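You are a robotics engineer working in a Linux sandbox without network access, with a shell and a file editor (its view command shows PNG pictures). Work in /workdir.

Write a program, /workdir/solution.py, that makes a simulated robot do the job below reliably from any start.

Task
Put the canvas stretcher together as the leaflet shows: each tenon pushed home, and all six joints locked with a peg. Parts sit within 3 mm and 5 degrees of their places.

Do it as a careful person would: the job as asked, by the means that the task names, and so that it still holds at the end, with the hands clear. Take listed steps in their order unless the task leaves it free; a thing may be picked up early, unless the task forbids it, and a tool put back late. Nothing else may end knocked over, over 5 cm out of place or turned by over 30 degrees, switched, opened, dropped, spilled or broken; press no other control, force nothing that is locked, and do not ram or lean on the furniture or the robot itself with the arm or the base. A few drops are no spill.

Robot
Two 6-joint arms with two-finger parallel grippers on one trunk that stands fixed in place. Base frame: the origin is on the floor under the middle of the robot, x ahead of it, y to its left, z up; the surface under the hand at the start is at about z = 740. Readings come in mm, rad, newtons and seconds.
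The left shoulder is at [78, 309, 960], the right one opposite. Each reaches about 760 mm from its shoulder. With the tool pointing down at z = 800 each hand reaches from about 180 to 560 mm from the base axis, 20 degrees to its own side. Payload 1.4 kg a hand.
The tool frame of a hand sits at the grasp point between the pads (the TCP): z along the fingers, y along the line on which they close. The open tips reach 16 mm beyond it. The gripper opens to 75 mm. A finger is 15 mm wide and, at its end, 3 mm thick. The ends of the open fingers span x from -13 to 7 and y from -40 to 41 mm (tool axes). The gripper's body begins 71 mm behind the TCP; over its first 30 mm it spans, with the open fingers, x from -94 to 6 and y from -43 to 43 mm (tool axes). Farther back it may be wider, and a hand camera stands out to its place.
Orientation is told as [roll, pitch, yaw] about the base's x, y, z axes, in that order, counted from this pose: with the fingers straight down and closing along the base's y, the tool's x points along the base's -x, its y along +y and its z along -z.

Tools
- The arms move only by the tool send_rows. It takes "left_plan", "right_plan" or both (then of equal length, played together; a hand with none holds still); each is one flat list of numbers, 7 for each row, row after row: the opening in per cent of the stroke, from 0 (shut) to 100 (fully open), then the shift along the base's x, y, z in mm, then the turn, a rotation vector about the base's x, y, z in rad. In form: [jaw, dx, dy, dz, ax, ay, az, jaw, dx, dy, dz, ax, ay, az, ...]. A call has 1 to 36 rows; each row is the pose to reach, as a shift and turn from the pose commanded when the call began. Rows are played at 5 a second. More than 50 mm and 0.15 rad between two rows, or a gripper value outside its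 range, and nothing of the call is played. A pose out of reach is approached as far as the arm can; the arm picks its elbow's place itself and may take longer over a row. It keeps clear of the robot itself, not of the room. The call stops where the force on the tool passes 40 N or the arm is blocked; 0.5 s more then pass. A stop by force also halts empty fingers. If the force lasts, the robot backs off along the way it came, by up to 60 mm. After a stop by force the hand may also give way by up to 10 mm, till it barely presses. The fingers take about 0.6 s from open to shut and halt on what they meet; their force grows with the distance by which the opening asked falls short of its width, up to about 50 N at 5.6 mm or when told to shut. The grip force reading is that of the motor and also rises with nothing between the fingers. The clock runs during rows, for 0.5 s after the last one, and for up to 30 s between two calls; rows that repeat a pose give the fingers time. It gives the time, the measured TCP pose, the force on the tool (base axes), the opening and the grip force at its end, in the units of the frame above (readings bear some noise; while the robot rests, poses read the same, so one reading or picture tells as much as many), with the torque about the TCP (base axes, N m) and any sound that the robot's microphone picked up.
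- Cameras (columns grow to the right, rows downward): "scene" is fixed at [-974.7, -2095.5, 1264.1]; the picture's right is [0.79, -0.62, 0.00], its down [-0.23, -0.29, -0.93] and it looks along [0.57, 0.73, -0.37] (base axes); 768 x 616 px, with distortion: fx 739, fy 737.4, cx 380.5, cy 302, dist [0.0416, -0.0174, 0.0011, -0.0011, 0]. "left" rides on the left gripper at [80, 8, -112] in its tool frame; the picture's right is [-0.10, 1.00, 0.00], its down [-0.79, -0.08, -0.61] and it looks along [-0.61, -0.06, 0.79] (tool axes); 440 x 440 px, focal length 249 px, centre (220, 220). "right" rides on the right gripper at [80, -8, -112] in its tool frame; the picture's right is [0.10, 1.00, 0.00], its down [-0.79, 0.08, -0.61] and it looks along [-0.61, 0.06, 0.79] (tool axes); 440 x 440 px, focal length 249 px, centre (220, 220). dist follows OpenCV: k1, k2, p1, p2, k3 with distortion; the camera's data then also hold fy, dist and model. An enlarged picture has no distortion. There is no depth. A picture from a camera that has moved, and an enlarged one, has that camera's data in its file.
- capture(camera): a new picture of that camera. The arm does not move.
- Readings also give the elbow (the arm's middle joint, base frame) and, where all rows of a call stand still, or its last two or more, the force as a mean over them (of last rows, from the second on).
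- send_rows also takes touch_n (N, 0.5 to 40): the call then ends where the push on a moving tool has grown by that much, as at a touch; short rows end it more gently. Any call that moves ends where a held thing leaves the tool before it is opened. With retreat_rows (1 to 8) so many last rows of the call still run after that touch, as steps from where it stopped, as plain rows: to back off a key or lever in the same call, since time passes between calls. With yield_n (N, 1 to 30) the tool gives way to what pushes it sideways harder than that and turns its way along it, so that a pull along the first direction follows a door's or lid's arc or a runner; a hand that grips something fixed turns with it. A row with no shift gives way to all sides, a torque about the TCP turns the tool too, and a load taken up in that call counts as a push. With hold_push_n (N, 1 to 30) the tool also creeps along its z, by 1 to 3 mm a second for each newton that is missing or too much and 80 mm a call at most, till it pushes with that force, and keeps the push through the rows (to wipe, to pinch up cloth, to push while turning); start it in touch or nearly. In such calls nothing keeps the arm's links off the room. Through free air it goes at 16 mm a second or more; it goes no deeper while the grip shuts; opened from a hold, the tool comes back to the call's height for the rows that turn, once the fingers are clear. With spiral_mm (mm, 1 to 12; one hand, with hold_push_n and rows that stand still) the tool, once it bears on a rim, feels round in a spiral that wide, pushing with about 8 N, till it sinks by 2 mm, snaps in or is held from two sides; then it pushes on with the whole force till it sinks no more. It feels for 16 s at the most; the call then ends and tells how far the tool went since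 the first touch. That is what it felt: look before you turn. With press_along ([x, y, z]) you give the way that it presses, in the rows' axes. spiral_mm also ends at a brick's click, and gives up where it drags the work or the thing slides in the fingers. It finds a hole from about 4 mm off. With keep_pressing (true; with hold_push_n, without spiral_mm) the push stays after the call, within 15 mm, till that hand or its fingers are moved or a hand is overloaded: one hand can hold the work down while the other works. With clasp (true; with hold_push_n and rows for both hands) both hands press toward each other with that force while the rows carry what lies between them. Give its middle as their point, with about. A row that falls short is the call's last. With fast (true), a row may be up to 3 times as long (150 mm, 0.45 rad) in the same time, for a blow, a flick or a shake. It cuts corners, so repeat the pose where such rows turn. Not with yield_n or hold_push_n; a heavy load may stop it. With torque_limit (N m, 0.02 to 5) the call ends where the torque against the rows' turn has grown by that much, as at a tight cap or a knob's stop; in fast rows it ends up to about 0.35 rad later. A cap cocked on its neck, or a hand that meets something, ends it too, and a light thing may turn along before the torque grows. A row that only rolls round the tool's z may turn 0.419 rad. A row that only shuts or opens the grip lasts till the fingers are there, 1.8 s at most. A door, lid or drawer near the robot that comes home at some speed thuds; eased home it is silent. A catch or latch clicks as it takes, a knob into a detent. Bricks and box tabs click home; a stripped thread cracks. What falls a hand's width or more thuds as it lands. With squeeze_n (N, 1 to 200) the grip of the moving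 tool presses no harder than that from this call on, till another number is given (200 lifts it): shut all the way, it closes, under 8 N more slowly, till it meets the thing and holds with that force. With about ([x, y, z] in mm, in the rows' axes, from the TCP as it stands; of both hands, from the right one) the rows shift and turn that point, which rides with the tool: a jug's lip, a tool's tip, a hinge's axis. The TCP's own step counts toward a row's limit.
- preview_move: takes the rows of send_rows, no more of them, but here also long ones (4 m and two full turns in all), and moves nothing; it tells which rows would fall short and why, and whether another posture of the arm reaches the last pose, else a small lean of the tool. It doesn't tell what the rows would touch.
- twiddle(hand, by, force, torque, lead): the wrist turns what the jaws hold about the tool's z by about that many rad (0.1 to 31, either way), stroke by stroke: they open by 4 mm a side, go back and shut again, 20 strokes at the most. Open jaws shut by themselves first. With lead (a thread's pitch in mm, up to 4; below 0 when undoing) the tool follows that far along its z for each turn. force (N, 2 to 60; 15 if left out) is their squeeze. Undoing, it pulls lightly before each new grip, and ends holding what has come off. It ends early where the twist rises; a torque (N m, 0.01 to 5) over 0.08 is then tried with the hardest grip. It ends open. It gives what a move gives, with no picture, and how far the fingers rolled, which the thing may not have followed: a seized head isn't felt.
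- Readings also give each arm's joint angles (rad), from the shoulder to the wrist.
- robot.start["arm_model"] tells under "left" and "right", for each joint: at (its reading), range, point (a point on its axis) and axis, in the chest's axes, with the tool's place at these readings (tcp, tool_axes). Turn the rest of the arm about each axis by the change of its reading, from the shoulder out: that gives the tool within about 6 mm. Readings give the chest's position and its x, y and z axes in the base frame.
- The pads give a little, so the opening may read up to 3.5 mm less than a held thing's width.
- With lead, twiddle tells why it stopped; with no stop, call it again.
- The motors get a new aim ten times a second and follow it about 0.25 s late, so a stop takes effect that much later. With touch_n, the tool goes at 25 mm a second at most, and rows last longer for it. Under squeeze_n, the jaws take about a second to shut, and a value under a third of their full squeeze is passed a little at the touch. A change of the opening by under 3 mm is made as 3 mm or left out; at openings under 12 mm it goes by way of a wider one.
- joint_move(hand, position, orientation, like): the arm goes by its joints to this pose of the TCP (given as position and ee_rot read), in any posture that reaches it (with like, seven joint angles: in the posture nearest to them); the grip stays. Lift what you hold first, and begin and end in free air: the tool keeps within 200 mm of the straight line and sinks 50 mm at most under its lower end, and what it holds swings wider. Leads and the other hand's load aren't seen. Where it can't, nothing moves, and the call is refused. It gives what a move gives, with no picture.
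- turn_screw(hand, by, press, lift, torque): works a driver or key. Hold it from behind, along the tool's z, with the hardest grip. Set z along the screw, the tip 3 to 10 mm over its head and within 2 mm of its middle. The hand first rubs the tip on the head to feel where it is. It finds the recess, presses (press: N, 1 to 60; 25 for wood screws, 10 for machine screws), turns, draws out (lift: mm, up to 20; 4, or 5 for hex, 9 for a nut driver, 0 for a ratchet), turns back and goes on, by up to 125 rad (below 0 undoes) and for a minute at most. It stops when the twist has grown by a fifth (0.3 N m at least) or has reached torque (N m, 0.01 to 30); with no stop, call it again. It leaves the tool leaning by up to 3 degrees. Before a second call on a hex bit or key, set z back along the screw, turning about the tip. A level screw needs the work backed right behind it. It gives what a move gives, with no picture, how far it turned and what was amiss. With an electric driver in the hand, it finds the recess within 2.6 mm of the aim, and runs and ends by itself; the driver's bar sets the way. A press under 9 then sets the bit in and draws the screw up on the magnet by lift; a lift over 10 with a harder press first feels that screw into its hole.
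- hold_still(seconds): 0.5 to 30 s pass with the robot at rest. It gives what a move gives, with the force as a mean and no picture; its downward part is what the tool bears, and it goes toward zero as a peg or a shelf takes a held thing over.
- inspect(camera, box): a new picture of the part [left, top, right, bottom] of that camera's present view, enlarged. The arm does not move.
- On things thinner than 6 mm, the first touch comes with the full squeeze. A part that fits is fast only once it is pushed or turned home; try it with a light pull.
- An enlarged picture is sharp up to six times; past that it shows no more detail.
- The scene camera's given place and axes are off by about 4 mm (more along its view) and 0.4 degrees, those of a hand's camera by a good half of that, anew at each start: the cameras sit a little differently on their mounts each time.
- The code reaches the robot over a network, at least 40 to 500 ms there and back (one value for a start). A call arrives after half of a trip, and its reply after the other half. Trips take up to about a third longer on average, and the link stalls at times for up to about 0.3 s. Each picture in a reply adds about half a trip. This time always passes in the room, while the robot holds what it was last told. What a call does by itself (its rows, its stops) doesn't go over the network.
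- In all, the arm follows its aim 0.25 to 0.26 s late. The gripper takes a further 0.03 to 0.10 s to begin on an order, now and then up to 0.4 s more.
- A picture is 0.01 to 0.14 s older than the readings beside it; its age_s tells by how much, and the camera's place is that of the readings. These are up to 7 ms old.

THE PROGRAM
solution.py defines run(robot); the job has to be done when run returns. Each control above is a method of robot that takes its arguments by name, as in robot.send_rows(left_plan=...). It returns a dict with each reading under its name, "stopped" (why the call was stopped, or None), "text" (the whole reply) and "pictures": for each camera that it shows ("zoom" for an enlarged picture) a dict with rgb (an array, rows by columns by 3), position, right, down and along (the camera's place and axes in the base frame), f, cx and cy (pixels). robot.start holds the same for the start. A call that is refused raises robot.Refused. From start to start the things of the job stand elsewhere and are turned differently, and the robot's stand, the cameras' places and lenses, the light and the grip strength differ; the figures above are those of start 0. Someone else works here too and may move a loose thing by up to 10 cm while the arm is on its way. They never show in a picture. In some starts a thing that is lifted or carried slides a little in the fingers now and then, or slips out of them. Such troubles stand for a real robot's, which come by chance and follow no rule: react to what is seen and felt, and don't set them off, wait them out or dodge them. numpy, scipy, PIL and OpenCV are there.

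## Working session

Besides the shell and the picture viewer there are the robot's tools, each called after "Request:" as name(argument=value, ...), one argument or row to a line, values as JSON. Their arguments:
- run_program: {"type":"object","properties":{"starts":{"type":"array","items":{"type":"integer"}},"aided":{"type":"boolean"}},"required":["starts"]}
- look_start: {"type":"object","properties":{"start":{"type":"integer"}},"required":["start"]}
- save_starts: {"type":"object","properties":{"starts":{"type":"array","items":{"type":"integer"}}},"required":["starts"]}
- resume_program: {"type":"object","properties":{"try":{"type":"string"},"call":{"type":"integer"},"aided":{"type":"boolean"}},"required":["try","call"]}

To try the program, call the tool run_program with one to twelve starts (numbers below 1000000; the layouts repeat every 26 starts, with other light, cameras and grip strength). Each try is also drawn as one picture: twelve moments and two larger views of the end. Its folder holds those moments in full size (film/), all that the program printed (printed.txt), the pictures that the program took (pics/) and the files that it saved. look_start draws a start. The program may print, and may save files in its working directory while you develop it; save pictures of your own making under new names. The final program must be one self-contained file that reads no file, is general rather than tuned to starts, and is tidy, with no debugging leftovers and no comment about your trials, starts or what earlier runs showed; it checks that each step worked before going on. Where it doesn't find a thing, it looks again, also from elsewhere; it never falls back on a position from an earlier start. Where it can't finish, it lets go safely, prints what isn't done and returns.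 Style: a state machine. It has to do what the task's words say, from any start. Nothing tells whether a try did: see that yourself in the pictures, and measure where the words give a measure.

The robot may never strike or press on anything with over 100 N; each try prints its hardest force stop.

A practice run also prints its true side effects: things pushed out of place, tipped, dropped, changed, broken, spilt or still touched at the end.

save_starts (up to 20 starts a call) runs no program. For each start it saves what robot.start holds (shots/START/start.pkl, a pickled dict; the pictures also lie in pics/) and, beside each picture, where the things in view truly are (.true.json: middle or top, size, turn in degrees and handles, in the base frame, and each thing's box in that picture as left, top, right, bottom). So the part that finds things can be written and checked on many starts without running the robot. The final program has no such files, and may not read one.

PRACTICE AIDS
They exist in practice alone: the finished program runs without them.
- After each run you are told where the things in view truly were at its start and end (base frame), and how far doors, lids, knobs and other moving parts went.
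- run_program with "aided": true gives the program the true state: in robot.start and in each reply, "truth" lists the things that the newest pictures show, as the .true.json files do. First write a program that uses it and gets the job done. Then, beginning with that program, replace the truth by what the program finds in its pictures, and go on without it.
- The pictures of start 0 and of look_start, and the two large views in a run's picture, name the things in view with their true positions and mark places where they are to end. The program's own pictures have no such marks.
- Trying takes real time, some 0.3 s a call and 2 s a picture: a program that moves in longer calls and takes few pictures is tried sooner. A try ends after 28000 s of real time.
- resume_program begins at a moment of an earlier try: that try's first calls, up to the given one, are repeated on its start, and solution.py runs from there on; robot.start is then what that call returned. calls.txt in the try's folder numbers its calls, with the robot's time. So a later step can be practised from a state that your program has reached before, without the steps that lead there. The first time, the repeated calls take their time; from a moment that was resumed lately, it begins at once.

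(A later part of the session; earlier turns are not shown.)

```bash
cd /workdir && cat dev/p6_skills.py
```

```text
# ---------------------------------------------------------------- what the hands and their cameras can do

DRIFT = spread(0.15, 0.06)                                          # of a part, from one picture to the next
SLIP = np.diag(np.r_[1.5, 0.15, 1.0, np.radians([0.3, 1.0, 0.3])] ** 2)     # of a thing in the fingers, in tool axes
CLOSE_UP, OVERVIEW, AFAR = (50, 0, 48), (0, 0, 130), (-190, 0, 270)         # where a thing is held in view, in the tool frame


class Hands:
    def __init__(self, robot):
        self.world = World()
        self.arms = [Arm(robot, self.world, side) for side in ("right", "left")]
        self.kit = Kit(self.world)
        self.taken_at = None                    # the tool's pose at the last grip
        self.handled = []                       # the body that was touched last

    # -------- looking

    def doubted(self, needed):
        """The units that the last picture speaks against; a glimpse is enough only for those that are needed."""
        return [unit for unit in self.kit.units() if self.world.contradicted(unit, 12 if set(unit) & set(needed) else 35)]

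    def look(self, arm, needed=(), centre=None, zoom=1.0):
        """Brings the beliefs up to date with a new picture; the needed parts have to be where they were believed."""
        world, picture = self.world, arm.picture(centre, zoom)
        for part in world.parts:
            world.loosen([part], DRIFT)
        before = world.snapshot()
        world.fit(arm, picture)
        if self.doubted(needed):
            world.restore(before)
            self.sort_out(arm, picture, needed)
        for part in needed:
            if part.lost:
                raise Setback(f"the {part.kind} is not where it was")
        return picture

    def sort_out(self, arm, picture, needed):
        """Takes the bearings from the board alone; parts that then are not found close by count as lost."""
        world, board = self.world, self.kit.board
        before = world.snapshot()
        world.fit(arm, picture, [part for part in world.parts if part is not board])
        if world.contradicted([board]):
            world.restore(before)
            if picture.zoom > 1.1 or not world.find_flat(arm, picture, [board]):
                world.fit(arm, picture, world.parts)
        for unit in self.doubted(needed):
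            part = unit[0]
            if part.holder is not None:
                self.slipped(part.holder, 3)
            elif part is not board:
                world.loosen(unit if part.kind == "peg" else self.kit.body(part), spread(4, 1.5))
                world.loosen(unit, spread(1.5, 0.5))
            self.kit.tighten(part)
        before = world.snapshot()
        world.fit(arm, picture, [board])
        lost = [part for unit in self.doubted(needed) for part in unit if part is not board and part.holder is None]
        if lost:
            world.restore(before)
            for part in lost:
                part.lost = True
            world.fit(arm, picture, [board])

    def slipped(self, arm, size=1.0):
        axes = both_axes(arm.pose[:3, :3])
        self.world.loosen(arm.held, size ** 2 * axes @ SLIP @ axes.T, apply(arm.pose, PAD))

    def servo(self, arm, goal, watch, tolerance=np.inf, tries=4):
        """Moves and watches in turn till the tool is at goal(), which follows the beliefs. Tells how far off it ends."""
        for attempt in range(tries):
            arm.settle(goal(), trust=0.5 if attempt else 0.9)
            watch()
            step = step_between(arm.pose, goal())
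            miss = np.linalg.norm(step[:3] * [1, 1, 0.6]) + 60 * np.linalg.norm(step[3:])
            if miss < tolerance:
                break
        return miss

    def view(self, place, spot, yaw=0.0):
        """Brings the camera of one of the hands over a place, facing about that way, and returns the arm."""
        arm, T = viewpoint(self.arms, place, spot, yaw, 90)
        if arm is None:
            raise Setback("a place is out of sight")
        self.park(arm.other)
        arm.travel(T, jaw=FULL_GAP)
        return arm

    def measure_peg(self, arm, peg, bar, index):
        """Looks closely at a peg in its hole, and tells how far it stands out."""
        self.look(arm, [bar, peg])
        self.world.pin(peg, bar, index, max(0, peg.place[2] - bar.hole(index)[2]))
        self.world.loosen([peg], spread(0.3, 0, 2))
        self.look(arm, [bar, peg], peg.place, 3.5)
        return peg.place[2] - bar.hole(index)[2]

    def measure_seam(self, arm, bar, index):
        """Looks closely at a joint; the member's gap is the width of the dark line at its shoulder."""
        member = self.kit.member_in(bar, index)
        self.look(arm, [bar, member])
        picture = self.look(arm, [bar, member], bar.hole(index) + 14 * bar.pose[:3, 1], 3)
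        ys, xs = np.arange(17, 28, 0.1), MORTISES[index] + np.linspace(-9, 9, 40)
        grid = np.stack(np.broadcast_arrays(xs[:, None], ys[None], 9.0), -1)
        pixels = picture.project(apply(inverse(arm.camera) @ bar.pose, grid))
        brightness = picture.sample(pixels)[..., 2].mean(0)
        slope = brightness[4:] - brightness[:-4]
        fall = slope[:45].argmin()
        rise = fall + slope[fall:].argmax()
        if picture.shows(pixels).all() and min(-slope[fall], slope[rise]) > 0.02:
            return max(0.0, (rise - fall) * 0.1 - 0.5)
        return self.kit.gap(member, bar, index)

    # -------- taking and leaving

    def park(self, arm):
        rest = hand_pose((330, 380 * arm.sign, 900), 0, 10)
        if distance(arm.pose, rest) > 60:
            arm.travel(rest)

    def take(self, grip, body, squeeze=FIRM):
        arm, part = grip.arm, body[0]
        watch = partial(self.look, arm, [part])

        def tool(height):
            return shifted(part.pose @ grip.hold @ flat(0, -arm.off_centre), UP * height)

        self.park(arm.other)
        arm.travel(tool(60), jaw=part.opening(tool(0)))
        watch()
        self.servo(arm, lambda: tool(26), watch, 5)
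        if self.servo(arm, lambda: tool(0.5), watch, 2.5) > 4:
            raise Setback(f"the hand does not get to the {part.kind}")
        arm.set_jaw(0, squeeze)
        self.taken_at, self.handled = arm.pose, body
        if not arm.pinches(part):
            raise Setback(f"the {part.kind} is not between the fingers")
        swing = spread(1.5, 5, 0.5, 2) if part.kind == "peg" else spread(1.5, 1.5, 0.5, 0.7)
        self.world.loosen(body, spread(0.5, 0) if part.standing else swing, arm.place)
        for piece in body:
            self.world.set_holder(piece, arm)
        self.kit.tighten(part)
        self.look(arm, [part])
        if len(body) == 1 and part.kind != "peg":
            arm.off_centre = apply(part.T, apply(inverse(part.T), PAD) * [1, 0, 1])[1].clip(-4, 4)

    def check_hold(self, arm, part):
        if not arm.pinches(part):
            raise Setback(f"the {part.kind} has slipped out")
        self.slipped(arm)
        self.kit.tighten(part)
        self.look(arm, [part])

    def let_go(self, arm):
        body, arm.sag = self.handled if arm.held else [], np.zeros(6)
        arm.move(arm.pose)
        arm.set_jaw(body[0].opening(arm.pose) if body else min(arm.gap + 18, FULL_GAP))
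        if body:
            if body[0].kind == "peg":
                self.world.set_holder(body[0], None)
            else:
                self.world.lay_flat(body)
            self.world.loosen(body, spread(1.5, 0.7), arm.place)
            self.kit.tighten(body[0])

    def withdraw(self, arm, height=55):
        arm.move(shifted(arm.pose, UP * height))

    def carry(self, body, leg):
        """Takes a body and holds it over the end of the leg."""
        arm, part = leg.grip.arm, body[0]
        way = self.kit.way(body, leg.grip, part.pose, leg.goal)
        self.take(leg.grip, body)
        arm.settle(shifted(arm.pose, UP * LIFT))
        self.check_hold(arm, part)
        arm.move(*way, pace=20)
        self.check_hold(arm, part)

    def set_down(self, arm, part, goal):
        def tool(height):
            return shifted(goal, UP * height) @ inverse(part.T)

        self.servo(arm, lambda: tool(14), partial(self.look, arm, [part]), 5, tries=2)
        arm.creep([tool(height) for height in np.linspace(12, -2, 8)])
        self.let_go(arm)
        self.withdraw(arm)
        self.look(arm)

    def rake(self, body, start, end, force):
        """Draws shut fingertips from one point to another, pressing down; the body has to be looked for afterwards."""
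        def tools(yaw, tilt):
            return [hand_pose(point, yaw, tilt) @ flat(*-TIP) for point in np.linspace(start, end, 16)]

        options = [(arm, tools(yaw, tilt), tilt / 40) for arm, yaw, tilt in product(self.arms, range(-60, 61, 30), TILTS)]
        options = [(arm, poses, cost + max(map(arm.strain, poses[::5]))) for arm, poses, cost in options
                   if not self.kit.in_the_way(np.vstack([apply(T, hand_points(0)) for T in poses]), body, 3)]
        arm, poses, cost = min(options, key=lambda option: option[2], default=(None, None, np.inf))
        if cost == np.inf:
            raise Setback(f"no room to shift the {body[0].kind}")
        self.park(arm.other)
        arm.travel(shifted(poses[0], UP * 60), jaw=0)
        self.look(arm)
        self.servo(arm, lambda: shifted(poses[0], UP * 20), partial(self.look, arm), 3, tries=3)
        self.handled, way = body, (end - start) / np.linalg.norm(end - start)
        arm.creep([shifted(poses[0], UP * height) for height in np.linspace(18, -9, 12).clip(0)],
                  np.outer(np.linspace(-1.5, 1, 12).clip(0), -force * UP))
        for friction in (0.4, 0.8, 1.2):
            ahead = [T for T in poses if (T[:3, 3] - arm.place) @ way > 0]
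            if len(ahead) > 3:
                arm.creep(ahead, [force * (friction * way - UP)] * len(ahead))
        arm.ease_off()
        self.withdraw(arm)
        change = flat(*(end - start) / 2)
        self.world.put(body, change @ body[0].level, spread(0, 0))
        for part in body:
            part.lost = True

    def free(self, arm):
        """Leaves what the hand holds where it is safe, and takes the hand up."""
        body = self.handled if arm.held else []
        if body and arm.gap < 5:
            self.world.lay_flat(body)
            for part in body:
                part.lost = True
        elif body and len(self.kit.body(body[0])) == len(body) and arm.place[2] > self.taken_at[2, 3] + 8:
            if not (body[0].standing and self.rack_peg(arm, body[0])):
                over = shifted(self.taken_at, UP * LIFT)
                arm.move(shifted(arm.pose, UP * max(0, over[2, 3] - arm.place[2])), over, pace=20)
                arm.move(self.taken_at, pace=6)
        if arm.held or arm.jaw == 0 and arm.gap > 3:
            self.let_go(arm)
        if arm.place[2] < SAFE_Z - 10:
            self.withdraw(arm, SAFE_Z - arm.place[2])

    # -------- joining

    @contextmanager
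    def holding_down(self, arm, bar, index):
        """Keeps a long bar pressed onto the board for the while."""
        def tool(height, aside=0.0):
            return holding(arm, bar.pose, index, height, aside)

        watch = partial(self.look, arm, [bar])
        arm.travel(tool(60, 120), jaw=0)
        try:
            arm.move(tool(45, 25))
            watch()
            self.servo(arm, lambda: tool(14), watch, 4, tries=3)
            arm.move(tool(-1), pace=3)
            list(arm.press(tool(0), TIP, -UP, (4, 10, 17)))
            yield
        finally:
            arm.ease_off()
            arm.move(*(shifted(arm.pose, (0, aside * arm.sign, up)) for aside, up in ((0, 15), (25, 45), (120, 65))))

    def join(self, member, bar, index):
        """Slides a member along the board into a mortise, in a light grip that lets it line up by itself."""
        world, kit = self.world, self.kit
        grip, body, flip = kit.pushing_grip(member, bar, index), kit.body(member, bar), facing(member, bar)
        arm, beside = grip.arm, [part for part in kit.body(bar) if part not in body]

        def tool(gap, aside=0.0):
            return seat(bar.pose, index, gap) @ flat(0, aside, -0.7) @ flip @ inverse(member.T)

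        def watch(pushed=0.2):
            world.loosen(beside, spread(2.5 * pushed, 1.2 * pushed), bar.place)
            for unit in kit.units():
                if unit[0] in beside:
                    world.loosen(unit, spread(0.7 * pushed, 0.2 * pushed))
            self.slipped(arm, 0.2 + pushed / 2)
            kit.tighten(member)
            for eye in (arm.other, arm):
                self.look(eye, [bar, member])
            return kit.gap(member, bar, index)

        def slide(gaps, force, aside=0.0):
            rise = np.clip((min(TENON, gaps[0] + 1) - gaps) / 6 + (np.arange(len(gaps)) - 12).clip(0) / 4, 0, 1)
            arm.creep([tool(gap, aside) for gap in gaps], np.outer(rise, -force * bar.pose[:3, 1]))
            return watch(1)

        self.take(grip, body, LIGHT)
        with self.holding_down(arm.other, bar, index):
            gap = watch(1)
            for aside in (0, -1.3, 1.3, -2.6, 2.6, 0):
                if gap > TENON - 7:
                    self.servo(arm, lambda: tool(TENON + 6, aside), watch, 1.3, tries=3)
                    gap = slide(np.linspace(TENON + 5, TENON - 10, 16), 2, aside)
            if gap > TENON - 7:
                arm.ease_off()
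                raise Setback(f"the {member.kind} does not go into its mortise")
            for force in (2.5, 3, 4, 5):
                if gap > 0.6 or force == 2.5:
                    gap = slide(np.r_[np.linspace(gap, 0, 12), np.zeros(8)], force)
            arm.ease_off()
            self.let_go(arm)
        self.withdraw(arm)

    # -------- pegging

    def take_peg(self, peg, grips):
        """Takes a peg by the easiest of the grips and returns the arm, or None if none of them serves where it is."""
        if peg.standing:
            options = [(*self.kit.upright(peg, grip, peg.place), grip) for grip in grips]
        else:
            options = [(cost, peg.pose, grip) for cost, grip in zip(self.kit.costs([peg], grips, peg.pose), grips)]
        cost, T, grip = min(options, key=lambda option: option[0])
        if cost == np.inf:
            return None
        peg.T = T
        self.take(grip, [peg])
        return grip.arm

    def lift_peg(self, arm, peg):
        arm.move(shifted(arm.pose, UP * 24), pace=4)
        arm.settle(shifted(arm.pose, UP * 20))
        self.check_hold(arm, peg)

    def insert_peg(self, arm, peg, part, index):
        """Sets a held peg into a hole, with the other hand watching from the side. Tells whether it went in."""
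        _, over = self.kit.upright(peg, Grip(arm, inverse(peg.T), 0), part.hole(index))
        eye, lookout = viewpoint([arm.other], part.hole(index), AFAR, 75 * arm.sign, 30)

        def tool(height):
            return pose(over[:3, :3], part.hole(index) + UP * height) @ inverse(peg.T)

        def watch():
            self.watch_peg(arm, peg, part, index)
            if eye:
                self.look(eye, [], part.hole(index) + UP * 12, 6)

        arm.travel(tool(50), pace=25)
        if eye:
            eye.travel(lookout, jaw=FULL_GAP)
            self.look(eye)
        self.check_hold(arm, peg)
        self.servo(arm, lambda: tool(SHANK + 16), watch)
        for _ in range(4):
            self.servo(arm, lambda: tool(SHANK + 6), watch, 1.2, tries=4)
            arm.creep([tool(height) for height in np.linspace(SHANK + 5, 4, 14)])
            if self.watch_peg(arm, peg, part, index) < SHANK - 3:
                return self.drive_peg(arm, peg, part, index, tool(0))
        arm.move(tool(SHANK + 16), pace=4)
        return False

    def watch_peg(self, arm, peg, part, index):
        self.slipped(arm, 0.1)
        self.look(arm, [part, peg], part.hole(index) + UP * 8, 2.5)
        return peg.place[2] - part.hole(index)[2]

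    def drive_peg(self, arm, peg, part, index, goal):
        """Presses a held peg home and lets go of it; one that does not go is drawn out again. Tells which it was."""
        for _ in arm.press(goal, PAD, -UP, (4, 8, 12, 17, 22)):
            height = self.watch_peg(arm, peg, part, index)
            if height < 0.5:
                break
        arm.ease_off()
        if height > 5:
            arm.move(shifted(goal, UP * (SHANK + 16)), pace=4)
            return False
        self.let_go(arm)
        self.world.loosen([part] if part is self.kit.board else self.kit.body(part), spread(0.7, 0.3), peg.place)
        self.world.pin(peg, part, index, max(0, height))
        self.world.loosen([peg], spread(0.3, 0, 1))
        self.withdraw(arm, 35)
        return True

    def rack_peg(self, arm, peg):
        """Tries to put a held peg back into the rack."""
        kit, grip = self.kit, Grip(arm, inverse(peg.T), 0)
        cost, index = min((kit.upright(peg, grip, kit.board.hole(i))[0], i) for i in range(6) if not kit.peg_in(kit.board, i))
        return cost < np.inf and self.insert_peg(arm, peg, kit.board, index)
```

```bash
cd /workdir && cat dev/p4_arm.py dev/p5_plan.py
```

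```text
# ---------------------------------------------------------------- arms

FULL_GAP = 75.0
FIRM, LIGHT = 200, 10                                       # squeeze of the fingers, N
PAD = np.array([-1.0, 0.0, 13.0])                           # where the fingers pinch, in the tool frame
TIP = np.array([5.0, 0.0, 16.0])
SAFE_Z = BAR_TOP + 68                                       # a hand this high clears all parts, also with a peg in it
PLAY = spread(1.3, 0.3, 1.3, 0.3)                           # of the tool's pose, beyond what joint offsets account for
WANDER = np.radians(0.07) ** 2 / 100                        # of the joint offsets, for each mm of way
SWING = np.array([1, -1, 1, -1, 1, 1]) * 0.022              # overcomes the joints' friction
STIFFNESS = np.array([80, 80, 80, 10, 10, 10]) * 1000.0     # N mm a rad


class Arm:
    def __init__(self, robot, world, side):
        self.robot, self.world, self.side = robot, world, side
        self.chain, self.mount, self.sign = Chain(robot.start, side), MOUNTS[side], 1 if side == "left" else -1
        self.error, self.jaw = np.zeros(12), FULL_GAP
        self.off_centre = 0.0                               # of the line on which the fingers meet, as the camera sees it
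        self.take_readings(robot.start)
        self.aim, self.sag = self.read, np.zeros(6)         # the pose last commanded; what a load takes off it
        offsets = np.linalg.inv(np.eye(6) / np.radians(2.2) ** 2 + self.jacobian[:3].T @ self.jacobian[:3] / 8.0 ** 2)
        self.block = world.new_block(block_diag(offsets, PLAY))
        world.arms.append(self)

    @property
    def place(self):
        return self.pose[:3, 3]

    @property
    def camera(self):
        return self.pose @ self.mount

    @property
    def held(self):
        return [part for part in self.world.parts if part.holder is self]

    @property
    def other(self):
        return next(arm for arm in self.world.arms if arm is not self)

    def pinches(self, part):
        return -3.5 < self.gap - part.span(self.pose) < 1.5

    def take_readings(self, reply):
        angles = Rotation.from_euler("xyz", reply[self.side + "_ee_rot"]).as_matrix()
        self.read = pose(angles @ TOOL_DOWN, reply[self.side + "_position"])
        self.q = self.chain.solve(self.read)
        self.gap, self.force = reply[self.side + "_finger_gap"], np.array(reply[self.side + "_ft_force"])
        self.set_error(self.error)

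    def set_error(self, error):
        """The true tool pose is the one read, bent by the joint offsets and moved by the play."""
        bent, self.jacobian = self.chain.forward(self.q + error[:6])
        self.error, self.pose = error, nudged(bent, error[6:])

    def unsettle(self, way):
        """The farther the arm has gone, the less is known of its errors."""
        kept, play = np.exp(-way / 300), slice(self.block.start + 6, self.block.stop)
        self.world.remap(play, kept * np.eye(len(self.world.cov))[play])
        self.world.cov[self.block, self.block] += block_diag(np.eye(6) * WANDER * way, (1 - kept ** 2) * PLAY)
        self.set_error(np.r_[self.error[:6], kept * self.error[6:]])

    def reading_for(self, T):
        """The pose that will be read when the tool truly is at T."""
        return self.chain.bent(nudged(T, -self.error[6:]), -self.error[:6])

    def strain(self, T):
        """Grows as a pose brings the joints near their limits; endless when it is out of reach."""
        room = self.chain.room(self.chain.solve(T) - self.error[:6])
        return 0.1 / min(room, 0.6) if room > 0.06 else np.inf

    def reaches(self, poses):
        """Whether the arm can go through these poses, one after the other."""
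        angles = np.array([self.chain.solve(T) for T in poses]) - self.error[:6]
        return min(map(self.chain.room, angles)) > 0.04 and (np.abs(np.diff(angles, axis=0)) < 1.5).all()

    def give(self, force, point):
        """How far the soft joints give when the tool exerts this force at a point."""
        return self.jacobian.T @ np.r_[force, np.cross(point - self.place, force)] / STIFFNESS

    def shivering(self, poses, sizes):
        return [self.chain.bent(T, SWING * size * (-1) ** i) for i, (T, size) in enumerate(zip(poses, sizes))]

    def aim_for(self, T):
        return nudged(self.reading_for(T), self.sag)

    def play(self, aims, **options):
        """Sends a list of commanded poses."""
        for start in range(0, len(aims), 36):
            piece = aims[start:start + 36]
            rows = [float(v) for T in piece for v in (100 * self.jaw / FULL_GAP, *step_between(self.aim, T))]
            reply = self.robot.send_rows(**{self.side + "_plan": rows}, **options)
            for arm in self.world.arms:
                before = arm.read
                arm.take_readings(reply)
                arm.unsettle(distance(before, arm.read, 150) + 8 * (arm is self))
            trouble = reply["stopped"] or next((row for row in reply["text"].splitlines() if "out of reach" in row), None)
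            self.aim = self.read if trouble else piece[-1]
            if trouble:
                raise Setback(trouble)

    def move(self, *goals, jaw=None, pace=30.0):
        """Goes in straight lines through true poses."""
        self.jaw = self.jaw if jaw is None else jaw
        self.play(self.rows_to(goals, pace) + [self.aim_for(goals[-1])])

    def rows_to(self, goals, pace):
        poses = [self.aim]
        for T in goals:
            poses += line(poses[-1], self.aim_for(T), pace)
        return poses[1:]

    def settle(self, T, pace=30.0, trust=1.0):
        """Ends a move with a shake that dies down, which frees the joints from friction, and learns what is left over."""
        poses = self.rows_to([T], pace)
        self.play(poses + self.shivering(poses[-1:] * 14, np.linspace(1, 0, 14)))
        left_over = trust * step_between(nudged(self.read, self.sag), self.aim)
        if self.held:
            self.sag = self.sag + left_over
        else:
            self.aim = nudged(self.aim, -left_over)

    def creep(self, poses, forces=None):
        """Follows true poses with a slight shiver, so that the tool keeps to them and yields to a guiding slope."""
        aims = [self.aim_for(T) for T in poses]
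        if forces is not None:
            aims = [self.chain.bent(T, self.give(force, apply(self.pose, PAD))) for T, force in zip(aims, forces)]
        self.play(self.shivering(aims, [0.55] * len(aims)) + aims[-1:])

    def travel(self, T, **options):
        """Goes up, across with all joints moving evenly, and down to T."""
        start, end = (shifted(P, UP * max(0, SAFE_Z - P[2, 3])) for P in (self.pose, T))
        a, b = self.chain.solve(start), self.chain.solve(end)
        shares = np.linspace(0, 1, int(max(np.abs(b - a).max() / 0.075, distance(start, end, 0) / 25)) + 2)
        across = [self.chain.forward(a + (b - a) * share)[0] for share in shares[1:-1]]
        lowest = min(start[2, 3], end[2, 3])
        self.move(start, *(shifted(P, UP * max(0, lowest - P[2, 3])) for P in across), end, T, **{"pace": 40, **options})

    def set_jaw(self, jaw, squeeze=FIRM):
        self.jaw = jaw
        self.play([self.aim] * (4 if squeeze == FIRM else 7), squeeze_n=squeeze)

    def press(self, goal, point, direction, forces):
        """Presses a point of the tool with each of the forces in turn, keeping it on its line; yields after each."""
        goal, bias = self.reading_for(goal), np.linalg.solve(self.jacobian, self.sag)
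        for force in forces:
            miss = step_between(self.read, goal)
            miss[:3] -= direction * (miss[:3] @ direction)
            bias += 0.4 * np.linalg.solve(self.jacobian, miss)
            self.unsettle(100)
            self.ramp(self.chain.bent(goal, self.give(force * direction, apply(self.pose, point)) + bias))
            yield force

    def ramp(self, aim):
        self.play(line(self.aim, aim, 8) + [aim] * 3)

    def ease_off(self):
        self.ramp(self.read)

    def picture(self, centre=None, zoom=1.0):
        """A picture of the whole view, or enlarged round a point."""
        plain = self.robot.start["pictures"][self.side]
        if centre is None:
            data = self.robot.capture(camera=self.side)["pictures"][self.side]
        else:
            size, (x, y, z) = len(plain["rgb"]), apply(inverse(self.camera), centre)
            half = int(size / 2 / zoom)
            u, v = (int(np.clip(size / 2 + plain["f"] * c / max(z, 1), half, size - half)) for c in (x, y))
            data = self.robot.inspect(camera=self.side, box=[u - half, v - half, u + half, v + half])["pictures"]["zoom"]
        other = self.other
        camera = np.vstack([apply(other.mount, CAMERA_BOX), (0, 0, -150)])
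        hidden = [apply(inverse(self.mount), hull + (0, self.off_centre, 0)) for hull in finger_hulls(self.gap)]
        hidden += [apply(inverse(self.camera) @ other.pose, hull) for hull in finger_hulls(other.gap) + [HAND_BODY, camera]]
        return Picture(data, plain["f"], hidden)

# ---------------------------------------------------------------- joints, room and routes

LIFT = 50.0                         # at this height a bar clears the others and their pegs
STAND_OFF = TENON + 12              # the gap at which a part waits before its mortises
GRIP_Z = 10.5                       # of the tool over the middle of a bar
MIDDLE = (480, 0)                   # both arms reach well round here
TILTS = (10, 16, 22, 28, 34, 40)
RIGHTING_TILT = 52                  # a hand that sets a peg in at this tilt can have picked it up lying

Grip = namedtuple("Grip", "arm hold cost")      # hold is the tool's pose in the frame of the gripped part
Leg = namedtuple("Leg", "grip goal")
Lock = namedtuple("Lock", "member peg home")


def seat(T, index, gap=0.0):
    """The pose of a member in a mortise of a long bar that lies at T."""
    return T @ flat(MORTISES[index], HOME + gap, 0, 90)


def facing(member, bar):
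    """The half turn, or none, after which the x of a member points away from a long bar."""
    return flat(yaw=0 if member.pose[:3, 0] @ bar.pose[:3, 1] > 0 else 180)


def holding(arm, T, index, height=0.0, aside=0.0):
    """The pose at which shut fingers hold down a long bar that lies at T, beside a mortise; None if that is off the bar."""
    x = MORTISES[index] - 100 * arm.sign
    if abs(x) > 110:
        return None
    return T @ hand_pose((x - aside * arm.sign, 0, 9 + height), 90 - 90 * arm.sign, 35) @ flat(*-TIP)


def viewpoint(arms, place, spot, yaw, swing):
    """The arm and the pose that most easily show a place at a spot of the view, facing within a swing of the yaw."""
    options = [(arm, hand_pose(place, yaw + aside, tilt) @ flat(0.6 * back, 0, -0.8 * back) @ flat(*-np.array(spot)),
                abs(aside) / 30 + abs(tilt - 20) / 40 + back / 40)
               for arm, aside, tilt, back in product(arms, range(-swing, swing + 1, 15), range(0, 41, 10), (0, 40, 80))]
    arm, T, _ = min(options, key=lambda o: o[0].strain(o[1]) + distance(o[0].pose, o[1]) / 1000 + o[2])
    return (arm, T) if arm.strain(T) < np.inf else (None, None)


def connected(part, links):
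    parts = [part]
    for known in parts:
        parts += [b for link in links for a, b in (link, link[::-1]) if a is known and b and b not in parts]
    return parts


@lru_cache
def hand_points(gap):
    """Points on the fingers, and a little outside the hand's body and camera."""
    fingers = [np.linspace(a, b, 8) for hull in finger_hulls(gap) for a, b in combinations(hull[:5], 2)]
    rims = [(x, 47, -62) for x in range(-103, -60, 10)] + [(-103, 47, z) for z in (-75, -90, -105)]
    rims += [(-64, gap / 2 + 8, z) for z in (-36, -50)] + [(x, 30, -96 - 1.3 * (x - 100)) for x in (80, 90, 100, 110, 121)]
    return np.vstack(fingers + [np.linspace((x, -y, z), (x, y, z), 9) for x, y, z in rims])


def footprint(body):
    """Points round a body at half height, in the frame of its first part."""
    return np.vstack([apply(inverse(body[0].pose) @ part.pose, part.shape.points[::5]) for part in body]) * [1, 1, 0]


class Kit:
    """The parts, how they are joined, and where there is room for them."""

    def __init__(self, world):
        self.world, self.board = world, world.add("board")
        self.longs = [world.add("long bar") for _ in range(2)]
        self.members = [world.add(kind) for kind in ("short bar", "short bar", "brace")]
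        self.pegs = [world.add("peg") for _ in range(6)]
        self.locks = {}                         # by long bar and mortise

    @staticmethod
    def gap(member, bar, index):
        """How far a member is from home in a mortise; endless unless it is lined up."""
        T = inverse(bar.pose) @ member.pose
        lined_up = abs(T[0, 3] - MORTISES[index]) < 12 and abs(T[0, 0]) < 0.1 and T[1, 3] > HOME - 8
        return T[1, 3] - HOME if lined_up else np.inf

    def member_in(self, bar, index):
        return next((member for member in self.members if self.gap(member, bar, index) < TENON - 4), None)

    def peg_in(self, part, index):
        for peg in self.pegs:
            x, y, z = peg.place - part.hole(index)
            if peg.standing and np.hypot(x, y) < 4 and -4 < z < SHANK - 3:
                return peg
        return None

    def lock(self, bar, index):
        member = self.member_in(bar, index)
        self.locks[bar, index] = Lock(member, self.peg_in(bar, index), seat(flat(), index) @ facing(member, bar))

    def body(self, part, without=None):
        """The part and all that is stuck together with it."""
        links = [(bar, self.member_in(bar, i)) for bar in self.longs for i in range(3)]
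        links += [(base, self.peg_in(base, i)) for base in self.longs + [self.board] for i in range(len(base.shape.holes))]
        return connected(part, [link for link in links if link[0] is not without])

    def units(self):
        """The parts, grouped by what is locked together."""
        links, units = [(bar, part) for (bar, _), lock in self.locks.items() for part in lock[:2]], []
        for part in self.world.parts:
            if not any(part in unit for unit in units):
                units.append(connected(part, links))
        return units

    def tighten(self, root):
        """Believes all that is locked to a part to be where the joints have it, give or take their play."""
        known, play = [root], spread(0.3, 0.6, 0, 0.5 if root.holder else 0)
        for base in known:
            for (bar, index), (member, peg, home) in self.locks.items():
                for a, b, T in ((bar, member, home), (member, bar, inverse(home)),
                                (bar, peg, flat(*bar.shape.holes[index]) @ UPRIGHT)):
                    if a is base and b not in known:
                        self.world.attach(b, a, T)
                        self.world.loosen([b], play, bar.hole(index))
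                        known.append(b)

    def in_the_way(self, points, ignored, margin):
        """The parts that come within a margin of these points, sideways."""
        return [part for part in self.world.parts if part not in ignored and not part.lost
                and part.shape.holds(apply(inverse(part.pose), points), margin * np.hypot(*part.pose[:2, :3])).any()]

    def overhang(self, points, allowed):
        """How far the points stand out over the board, beyond what is allowed at the edge next to the robot."""
        x, y, _ = apply(inverse(self.board.pose), points).T
        return max(0, -x.min() - allowed - BOARD_HALF[0], x.max() - BOARD_HALF[0], np.abs(y).max() - BOARD_HALF[1])

    def work_place(self):
        """For a long bar: along the board's near edge, midway between the arms, the mortises facing away."""
        middle = apply(inverse(self.board.pose), (self.board.place[0] - BOARD_HALF[0], 0, 0))[1]
        return self.board.pose @ flat(34 - BOARD_HALF[0], middle, 9, -90)

    def grips(self, body):
        """Ways to hold a body by its first part, round its centre of mass; a lying peg by its head or its ends."""
        if body[0].kind == "peg":
            return [Grip(arm, hand_pose((-1.5 if yaw % 180 else 7.5, 0, -1.5), yaw, tilt) @ flat(*-PAD) @ flat(offset),
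                         abs(offset) / 6 + abs(tilt - 20) / 40 + yaw % 180 / 90)
                    for arm, offset, yaw, tilt in product(self.world.arms, (-3, 0, 3), range(0, 360, 90), TILTS)]
        weights = [part.shape.blocks[0].half.prod() for part in body]
        balance = apply(inverse(body[0].pose), np.average([part.place for part in body], 0, weights))[0]
        return [Grip(arm, hand_pose((balance + offset, 0, GRIP_Z), flip, tilt), abs(offset) / 60 + abs(tilt - 20) / 40)
                for arm, offset, flip, tilt in product(self.world.arms, (-50, -30, -15, 0, 15, 30, 50), (0, 180), TILTS)
                if abs(balance + offset) < body[0].shape.blocks[0].half[0] - 20]

    def pushing_grip(self, member, bar, index):
        """A grip close to the tenon, for an arm whose fellow can hold the long bar meanwhile."""
        grips = [Grip(arm, facing(member, bar) @ hand_pose((-55, 0, GRIP_Z), 0, tilt), abs(tilt - 16) / 40)
                 for arm, tilt in product(self.world.arms, TILTS) if holding(arm.other, bar.pose, index) is not None]
        costs = [grip.cost + grip.arm.strain(member.pose @ grip.hold)
                 + grip.arm.other.strain(holding(grip.arm.other, bar.pose, index)) for grip in grips]
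        if min(costs) == np.inf:
            raise Setback(f"the {member.kind} is out of reach")
        return grips[np.argmin(costs)]

    def costs(self, body, grips, T):
        """How awkward each grip is with the body at T; endless if out of reach or if the fingers have no room."""
        costs = np.array([grip.cost + grip.arm.strain(T @ grip.hold) for grip in grips])
        first, margin = body[0], body[0].shape.slack / 6
        others = [part for part in self.world.parts if part not in body[1:]]
        for i in np.flatnonzero(costs < np.inf):
            points = apply(grips[i].hold, hand_points(first.opening(first.pose @ grips[i].hold)))
            if (apply(T, points)[:, 2].min() < BENCH_TOP or self.in_the_way(apply(T, points), body, margin)
                    or self.in_the_way(apply(first.pose, points), others, margin)):
                costs[i] = np.inf
        return costs

    def way(self, body, grip, a, b):
        """Tool poses that carry a body from over a to over b within reach and over the board, or None."""
        points, held = footprint(body), inverse(grip.hold)
        allowed = self.overhang(apply(a, points), 100)
        a, b = (shifted(T @ grip.hold, UP * LIFT) for T in (a, b))
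        inward = pose(a[:3, :3], (a[:3, 3] + b[:3, 3]) / 2 - [50, 0, 0])
        for corners in ([], [pose(b[:3, :3], a[:3, 3])], [pose(a[:3, :3], b[:3, 3])], [inward, pose(b[:3, :3], inward[:3, 3])]):
            poses = [T for start, end in zip([a] + corners, corners + [b]) for T in line(start, end)]
            if grip.arm.reaches(poses) and all(self.overhang(apply(T @ held, points), 100) <= allowed
                                               for T in poses[len(poses) // 4:]):
                return corners + [b]
        return None

    def best_leg(self, body, grips, costs, a, b):
        for i in np.argsort(costs)[:6]:
            if costs[i] < np.inf and self.way(body, grips[i], a, b) is not None:
                return costs[i], grips[i]
        return np.inf, None

    def free_places(self, body):
        """Poses on the board at which a body has room, the nearest to both arms first. A peg may lie on a short bar."""
        points = footprint(body)
        places = [self.board.pose @ flat(x, y, body[0].shape.height - BOARD_TOP, yaw)
                  for x, y, yaw in product(range(-120, 81, 40), range(-280, 281, 40), range(0, 360, 30))]
        if body[0].kind == "peg":
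            places += [bar.pose @ flat(x, 0, 9 + HEAD, yaw) @ flat(-7) for bar in self.members[:2]
                       for x, yaw in product(range(-60, 61, 30), range(0, 360, 30))]
        for T in sorted(places, key=lambda T: np.linalg.norm(T[:2, 3] - MIDDLE)):
            if not self.overhang(apply(T, points), 50) and not self.in_the_way(apply(T, points), body, 12):
                yield T

    def aside(self, body, *tests):
        """A leg that brings a body to a free place; the place passes the earliest of the tests that any can."""
        here, grips = body[0].pose, self.grips(body)
        at_start, least, leg = self.costs(body, grips, here), np.inf, None
        for test in tests if at_start.min() < np.inf else ():
            for T in filter(test, self.free_places(body)):
                cost, grip = self.best_leg(body, grips, at_start + self.costs(body, grips, T), here, T)
                if cost < least - 0.2:
                    least, leg = cost, Leg(grip, T)
                if least < at_start.min() + 2:
                    break
            if leg:
                return leg
        raise Setback(f"no way to put the {body[0].kind} aside")

    def elbow_room(self, body):
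        """For a body that lies too close to others for the fingers: the shift that helps most."""
        points, peg = apply(body[0].pose, footprint(body)), body[0].kind == "peg"

        def crowding(shift):
            near = sum(len(self.in_the_way(piece + shift, body, margin))
                       for piece in np.array_split(points, 8) for margin in (0, 7, 14, 21))
            remote = np.linalg.norm((body[0].place + shift)[:2] - MIDDLE)
            return near + remote / 100 + (0 if peg else self.overhang(points + shift, 50))

        return min(((body[0].level @ flat(yaw=yaw))[:3, 1] * way
                    for yaw in range(0, 360, 45 if peg else 180) for way in (16, 28)), key=crowding)

    def route(self, body, goals):
        """The first leg of the easiest way to bring a body to one of the goals, by way of stop-overs if need be."""
        here, grips = body[0].pose, self.grips(body)
        at_goals = [(goal, self.costs(body, grips, goal)) for goal in goals]

        def last_leg(T):
            at_start = self.costs(body, grips, T)
            return min(((*self.best_leg(body, grips, at_start + costs, T, goal), goal) for goal, costs in at_goals),
                       key=lambda leg: leg[0])

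        cost, grip, goal = last_leg(here)
        legs = [(cost, Leg(grip, goal))]
        if cost > 3.5:
            at_start = self.costs(body, grips, here)
            for T in self.free_places(body):
                second = last_leg(T)[0]
                if second < np.inf:
                    first, grip = self.best_leg(body, grips, at_start + self.costs(body, grips, T), here, T)
                    legs += [(1 + max(first, second) + min(first, second) / 4, Leg(grip, T))] if grip else []
                if len(legs) > 12:
                    break
        cost, leg = min(legs, key=lambda item: item[0])
        if cost == np.inf:
            raise Setback(f"no way to move the {body[0].kind}")
        return leg

    def upright(self, peg, grip, place):
        """How awkward it is to hold a peg upright at a place, and the pose for it: being round, it may face any way."""
        poses = {yaw: flat(*place, yaw) @ UPRIGHT for yaw in range(-70, 71, 10)}
        return min(((self.costs([peg], [grip], T)[0] + abs(yaw) / 200, T) for yaw, T in poses.items()), key=lambda item: item[0])

    def peg_grips(self, peg, target):
        """The grips by which a peg can be set in at a place, with what they cost there."""
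        grips = [Grip(arm, inverse(UPRIGHT) @ hand_pose((0, 0, 8.5 + (tilt > 45)), 0, tilt) @ flat(*-PAD), tilt / 60)
                 for arm, tilt in product(self.world.arms, TILTS + (RIGHTING_TILT,))]
        return [grip._replace(cost=grip.cost + self.upright(peg, grip, target)[0]) for grip in grips]

    def next_peg(self, index):
        """A stray peg first; else one from the rack, the farther back the nearer the hole is to the rack."""
        in_rack = sorted(self.body(self.board)[1:], key=lambda peg: peg.place[0])
        stray = [peg for peg in self.pegs if self.body(peg) == [peg]]
        if not stray + in_rack:
            raise Setback("no peg is left")
        return stray[0] if stray else in_rack[(index * (len(in_rack) - 1) + 1) // 2]
```

```bash
cd /workdir && cat dev/p3_world.py
```

```text
# ---------------------------------------------------------------- what is believed about the parts and the arms

class Part:
    """A thing on the bench; T is its pose in the base frame, or in the tool frame of the hand that holds it."""

    def __init__(self, kind, block):
        self.kind, self.shape, self.block = kind, SHAPES[kind], block
        self.T, self.holder, self.lost = np.eye(4), None, True

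    @property
    def pose(self):
        return self.T if self.holder is None else self.holder.pose @ self.T

    @property
    def place(self):
        return self.pose[:3, 3]

    @property
    def seen(self):
        return self.place.any()

    @property
    def level(self):
        """Its pose if it lay flat on the board."""
        return flat(*self.place[:2], self.shape.height, yaw_of(self.pose))

    @property
    def standing(self):
        return self.pose[2, 0] > 0.9

    def hole(self, index):
        return apply(self.pose, self.shape.holes[index])

    def span(self, tool):
        """How wide it is between the fingers of a tool at that pose."""
        return self.shape.size[0 if abs(tool[:3, 1] @ self.pose[:3, 0]) > 0.7 else 1]

    def opening(self, tool):
        return self.span(tool) + self.shape.slack


def spread(shift, angle, height=0.0, lean=0.0):
    """Variances of a step: mm sideways, degrees about the vertical, mm in height, degrees about the level axes."""
    return np.diag(np.r_[shift, shift, height, np.radians([lean, lean, angle])] ** 2)


class World:
    """One Kalman filter over the parts' poses and the arms' errors, fed by the edges in pictures."""

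    def __init__(self):
        self.parts, self.arms = [], []
        self.cov = np.zeros((0, 0))
        self.edges = self.good = None           # of the last picture, and which of them are where they should be

    def new_block(self, cov):
        n = len(self.cov)
        self.cov = np.pad(self.cov, (0, len(cov)))
        self.cov[n:, n:] = cov
        return slice(n, n + len(cov))

    def add(self, kind):
        self.parts.append(Part(kind, self.new_block(np.zeros((6, 6)))))
        return self.parts[-1]

    def motion(self, thing):
        """Maps a change of the state to the step of a part or an arm, at its origin and in base axes."""
        G = np.zeros((6, len(self.cov)))
        if not isinstance(thing, Part):
            G[:, thing.block] = np.hstack([thing.jacobian, np.eye(6)])
        elif thing.holder is None:
            G[:, thing.block] = np.eye(6)
        else:
            G = lever(thing.place - thing.holder.place) @ self.motion(thing.holder)
            G[:, thing.block] = both_axes(thing.holder.pose[:3, :3])
        return G

    def remap(self, block, rows):
        F = np.eye(len(self.cov))
        F[block] = rows
        self.cov = F @ self.cov @ F.T

    def loosen(self, parts, cov, about=None):
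        """The parts may have moved together by a step with this covariance (base axes)."""
        about = parts[0].place if about is None else about
        G = np.zeros((len(self.cov), 6))
        for part in parts:
            axes = np.eye(3) if part.holder is None else part.holder.pose[:3, :3].T
            G[part.block] = both_axes(axes) @ lever(part.place - about)
        self.cov = self.cov + G @ cov @ G.T

    def set_holder(self, part, arm):
        T, G = part.pose, self.motion(part)
        if arm is not None:
            G = both_axes(arm.pose[:3, :3].T) @ (G - lever(part.place - arm.place) @ self.motion(arm))
            T = inverse(arm.pose) @ T
        self.remap(part.block, G)
        part.T, part.holder = T, arm

    def lay_flat(self, parts):
        change = parts[0].level @ inverse(parts[0].pose)
        for part in parts:
            self.set_holder(part, None)
            part.T = change @ part.T
            self.remap(part.block, np.diag([1.0, 1, 0, 0, 0, 1]) @ self.motion(part))

    def put(self, parts, T, cov):
        """Starts afresh with parts that lie together, the first of them at T."""
        change = T @ inverse(parts[0].pose)
        for part in parts:
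            part.T, part.holder, part.lost = change @ part.pose, None, False
            self.remap(part.block, 0)
        self.loosen(parts, cov)

    def attach(self, part, base, T):
        """The part sits at T in the frame of the base, and is as well known as that."""
        part.T, part.holder, part.lost = base.pose @ T, None, base.lost
        self.remap(part.block, lever(part.place - base.place) @ self.motion(base))
        self.set_holder(part, base.holder)

    def pin(self, peg, part, hole, height=0.0):
        self.attach(peg, part, flat(*part.shape.holes[hole] + UP * height) @ UPRIGHT)

    def against(self, a, b):
        """Maps a change of the state to the step of a against b, at the origin of a."""
        return self.motion(a) - lever(a.place - b.place) @ self.motion(b)

    def snapshot(self):
        return ([(part.T, part.holder, part.lost) for part in self.parts], [arm.error for arm in self.arms],
                self.cov, self.edges, self.good)

    def restore(self, snapshot, change=None):
        parts, errors, self.cov, self.edges, self.good = snapshot
        change = np.zeros(len(self.cov)) if change is None else change
        for part, (T, holder, lost) in zip(self.parts, parts):
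            part.T, part.holder, part.lost = nudged(T, change[part.block]), holder, lost
        for arm, error in zip(self.arms, errors):
            arm.set_error(error + change[arm.block])

    def items(self, arm):
        """The parts in the camera's frame; lost ones are put out of its sight."""
        into_camera = inverse(arm.camera)
        return [(part.shape, flat(z=-1e4) if part.lost else into_camera @ part.pose) for part in self.parts]

    def equations(self, arm, picture, edges):
        """For each part in view: which edges are its own, how far they miss, how that depends on its step, depth."""
        camera = arm.camera
        for index in np.unique(edges.owner):
            part, own = self.parts[index], edges.owner == index
            points, normal = apply(part.pose, edges.points[own]), edges.normal[own]
            seen = apply(inverse(camera), points)
            miss = ((edges.pixels[own] - picture.project(seen)) * normal).sum(1)
            pull = np.c_[normal, -(normal * seen[:, :2]).sum(1) / seen[:, 2]] * picture.f / seen[:, 2:] @ camera[:3, :3].T
            yield part, own, miss, np.c_[pull, np.cross(points - part.place, pull)], seen[:, 2]

    def fit(self, arm, picture, ignored=(), guess=0.0):
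        """Fits the state to a picture, from as far off as the edges may be down to the finest."""
        used = [part not in ignored for part in self.parts]
        prior, n, finest = self.snapshot(), len(self.cov), 2.5 * picture.zoom ** 0.7
        reach, change, cov = 3 * finest, np.zeros(n) + guess, self.cov
        self.restore(prior, change)
        for part, _, _, J, _ in self.equations(arm, picture, Edges(picture, self.items(arm), finest, used)):
            G = J @ self.against(part, arm)
            reach = max(reach, min(3 * np.sqrt(np.percentile((G @ self.cov * G).sum(1), 80)), 36 * picture.zoom ** 0.5))
        for reach in np.geomspace(reach, finest, int(np.log(reach / finest) / 0.55) + 2):
            edges = Edges(picture, self.items(arm), reach, used)
            trust = edges.weight * edges.found * (edges.sort != PLAIN if reach > 8 else 1)
            for _ in range(3):
                H, b = np.zeros((n, n)), np.zeros(n)
                for part, own, miss, J, depth in self.equations(arm, picture, edges):
                    noise = np.maximum(0.3 * reach, 0.6 * picture.f / depth).clip(1.0)
                    weight = trust[own] / noise ** 2 / (1 + (miss / (0.7 * noise)) ** 2)
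                    G = self.against(part, arm)
                    H += G.T @ (J.T @ (J * weight[:, None])) @ G
                    b += G.T @ (J.T @ (weight * miss))
                cov = np.linalg.solve(np.eye(n) + self.cov @ H, self.cov)
                change = cov @ (b + H @ change)
                self.restore(prior, change)
        self.cov = (cov + cov.T) / 2
        tolerance = 0.9 + 0.7 * picture.zoom
        self.edges = Edges(picture, self.items(arm), 2 * tolerance, [True] * len(self.parts))
        self.good = self.edges.found & (np.abs(self.edges.miss) < tolerance)

    def sight(self, parts, chosen=True):
        """How much of the parts' edges the last picture should show, and which share of that it does."""
        weight = self.edges.weight * np.isin(self.edges.owner, [self.parts.index(part) for part in parts]) * chosen
        return weight.sum(), weight[self.good].sum() / max(weight.sum(), 1e-6)

    def contradicted(self, parts, least=12):
        """Whether the last picture, by at least that much of their edges, shows that parts are not where believed."""
        (shown, share), (ends, share_of_ends) = self.sight(parts), self.sight(parts, self.edges.across)
        return (shown > least and share < 0.55) or (ends > 0.6 * least + 3 and share_of_ends < 0.4)

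    def confirmed(self, parts):
        (shown, share), (ends, share_of_ends) = self.sight(parts), self.sight(parts, self.edges.across)
        if parts[0].kind == "board":
            return shown > 40 and share > 0.6
        if parts[0].kind == "peg":
            return shown > 18 and share > 0.75 and not self.overlaps(parts)
        return shown > 25 and share > 0.8 and ends > 5 and share_of_ends > 0.7 and not self.overlaps(parts)

    def overlaps(self, parts):
        """Whether one of the parts, but for a tenon or a shank, would lie inside some other known part."""
        points = np.vstack([apply(part.pose, middle + np.linspace(-half, half, 20) * (1, side, 0))
                            for part in parts for _, middle, half in part.shape.blocks[:1] for side in (-1, 1)])
        return any(other.shape.holds(apply(inverse(other.pose), points), -3).any()
                   for other in self.parts if other not in parts and not other.lost)

    def find(self, arm, picture, parts, places, cov):
        """Tries parts that lie together at several places, and takes the one at which their edges show best."""
        first, before, best = parts[0], self.snapshot(), None
        for T in places:
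            if first.lost:
                self.put(parts, T, cov)
                self.fit(arm, picture)
            else:
                G = self.against(first, arm)
                guess = self.cov @ G.T @ np.linalg.solve(G @ self.cov @ G.T + PLAY, step_between(first.pose, T))
                self.fit(arm, picture, [part for part in self.parts if part not in parts], guess)
            shown, share = self.sight(parts)
            score = shown * (share - 0.6) - 40 * abs(first.pose[2, 0] - T[2, 0])
            if self.confirmed(parts) and (best is None or score > best[0]):
                best = score, self.snapshot()
            self.restore(before)
        if best is not None:
            self.restore(best[1])
        return best is not None

    def find_flat(self, arm, picture, parts):
        """Searches a picture for the board, or for parts that lie flat on it."""
        first, view = parts[0], TopView(picture, arm.camera, parts[0].shape.height, self.items(arm))
        square = np.array([(-1, -1, 0), (1, -1, 0), (1, 1, 0), (-1, 1, 0)])
        footprint = np.array([apply(inverse(first.pose) @ part.pose, middle + half * square)
                              for part in parts if part.kind != "peg" for _, middle, half in part.shape.blocks])
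        if first.kind == "board":
            places, cov = view.best_places(view.grey(), footprint, range(-15, 16, 3)), spread(25, 4)
        else:
            places, cov = view.best_places(view.wood(), footprint, range(0, 180 if len(parts) == 1 else 360, 6)), spread(8, 3)
        if first.kind == "long bar":            # its holes lie nearer to the side with the mortises
            places += [T @ flat(yaw=180) for T in places]
        places = [shifted(T, UP * first.shape.height) for T in places]
        if first.lost and first.seen:
            places.append(first.level)
        return self.find(arm, picture, parts, places, cov)

    def peg_spots(self, arm, picture):
        """Places just over the bench toward which a picture shows what may be the head of a peg that is not known."""
        camera, rays = arm.camera, picture.rays(picture.red_spots())
        rays = rays[cast(self.items(arm), rays)[2] != PEG] @ camera[:3, :3].T
        spots = camera[:3, 3] + rays * (BAR_Z - camera[2, 3]) / np.minimum(rays[:, 2:], -1e-3)
        return [spot for spot in spots if 150 < spot[0] < 820 and abs(spot[1]) < 750][:3]

    def find_peg(self, arm, picture, peg, spot):
        """Tries a peg with its head in line with a spot: lying, standing on either end, or in a hole."""
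        known = [part for part in self.parts if not part.lost]
        relief, ray = Relief(known), spot - arm.camera[:3, 3]
        stances = [(flat(yaw=yaw), HEAD) for yaw in range(0, 360, 45)] + [(inverse(UPRIGHT), 7), (UPRIGHT, SHANK + 7)]
        places = [flat(*hole + UP * height) @ UPRIGHT for part in known for hole in apply(part.pose, part.shape.holes)
                  if np.linalg.norm(np.cross(hole + 10 * UP - spot, ray)) < 18 * np.linalg.norm(ray) for height in (0, 6, 12)]
        for (T, height), floor in product(stances, (BENCH_TOP, BOARD_TOP, BAR_TOP)):
            head = spot + ray * (floor + height - spot[2]) / ray[2]
            if abs(relief.under(head) - floor) < 7:
                places.append(flat(*head) @ T @ flat(-7))
        return self.find(arm, picture, [peg], places, spread(4, 20, 1.5, 5))

    def find_fallen(self, parts, views, doubt):
        """Searches several views for parts that lie on or against something, within some doubt of their last place.

        A swarm of poses, each resting on what is known, is drawn toward the edges that nothing else accounts for."""
        random, first = np.random.default_rng(doubt), parts[0]
        relief = Relief([part for part in self.parts if part not in parts and part.seen])
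        pieces = [(part.shape, inverse(first.pose) @ part.pose) for part in parts if part.kind != "peg"]
        points, runs, faces = (np.vstack(column) for column in zip(*(
            (apply(T, shape.points), shape.runs @ T[:3, :3].T, (shape.faces @ T[:3, :3].T).round()) for shape, T in pieces)))
        inner = np.vstack([apply(T, shape.points * (1, share, 1)) for shape, T in pieces for share in (0, 0.5, 1)])
        n = 40000
        swarm = np.c_[random.normal(first.place[:2], doubt, (n, 2)), np.zeros(n),
                      random.choice((0, 0, 0, 0, 30, -30, 45, -45, 90) if len(parts) == 1 else (0, 0, 5, -5), n),
                      random.choice((0, 0, 0, 4, -4, 8, -8, 12, -12), n), random.normal(yaw_of(first.pose), doubt / 3, n)]
        for blur in np.geomspace(3, 0.7, 9):
            chosen, feet = random.choice(len(points), 120), random.choice(inner, 200)
            turned = Rotation.from_euler("xyz", swarm[:, 3:], degrees=True).as_matrix().transpose(0, 2, 1)
            feet = feet @ turned + swarm[:, None, :3]
            swarm[:, 2] += (relief.under(feet) - feet[..., 2]).max(1).clip(0)
            score, edge, run = 0.0, points[chosen] @ turned + swarm[:, None, :3], runs[chosen] @ turned
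            for view in views:
                eye = (view.camera[:3, 3] - swarm[:, None, :3]) @ turned.transpose(0, 2, 1)
                in_sight = ((eye - points[chosen]) * faces[chosen] > 0).any(-1)
                score = score + (view.support(edge, run, blur) * in_sight).mean(1) / len(views)
            best = swarm[np.argsort(-score)[:200]]
            swarm = random.normal(np.repeat(best, 30, 0), blur * np.array([1, 1, 1, 2.5, 0.7, 0.5]))
        place, angles = np.split(np.median(best[:10], 0), 2)
        return pose(Rotation.from_euler("xyz", angles, degrees=True).as_matrix(), place), score.max()
```

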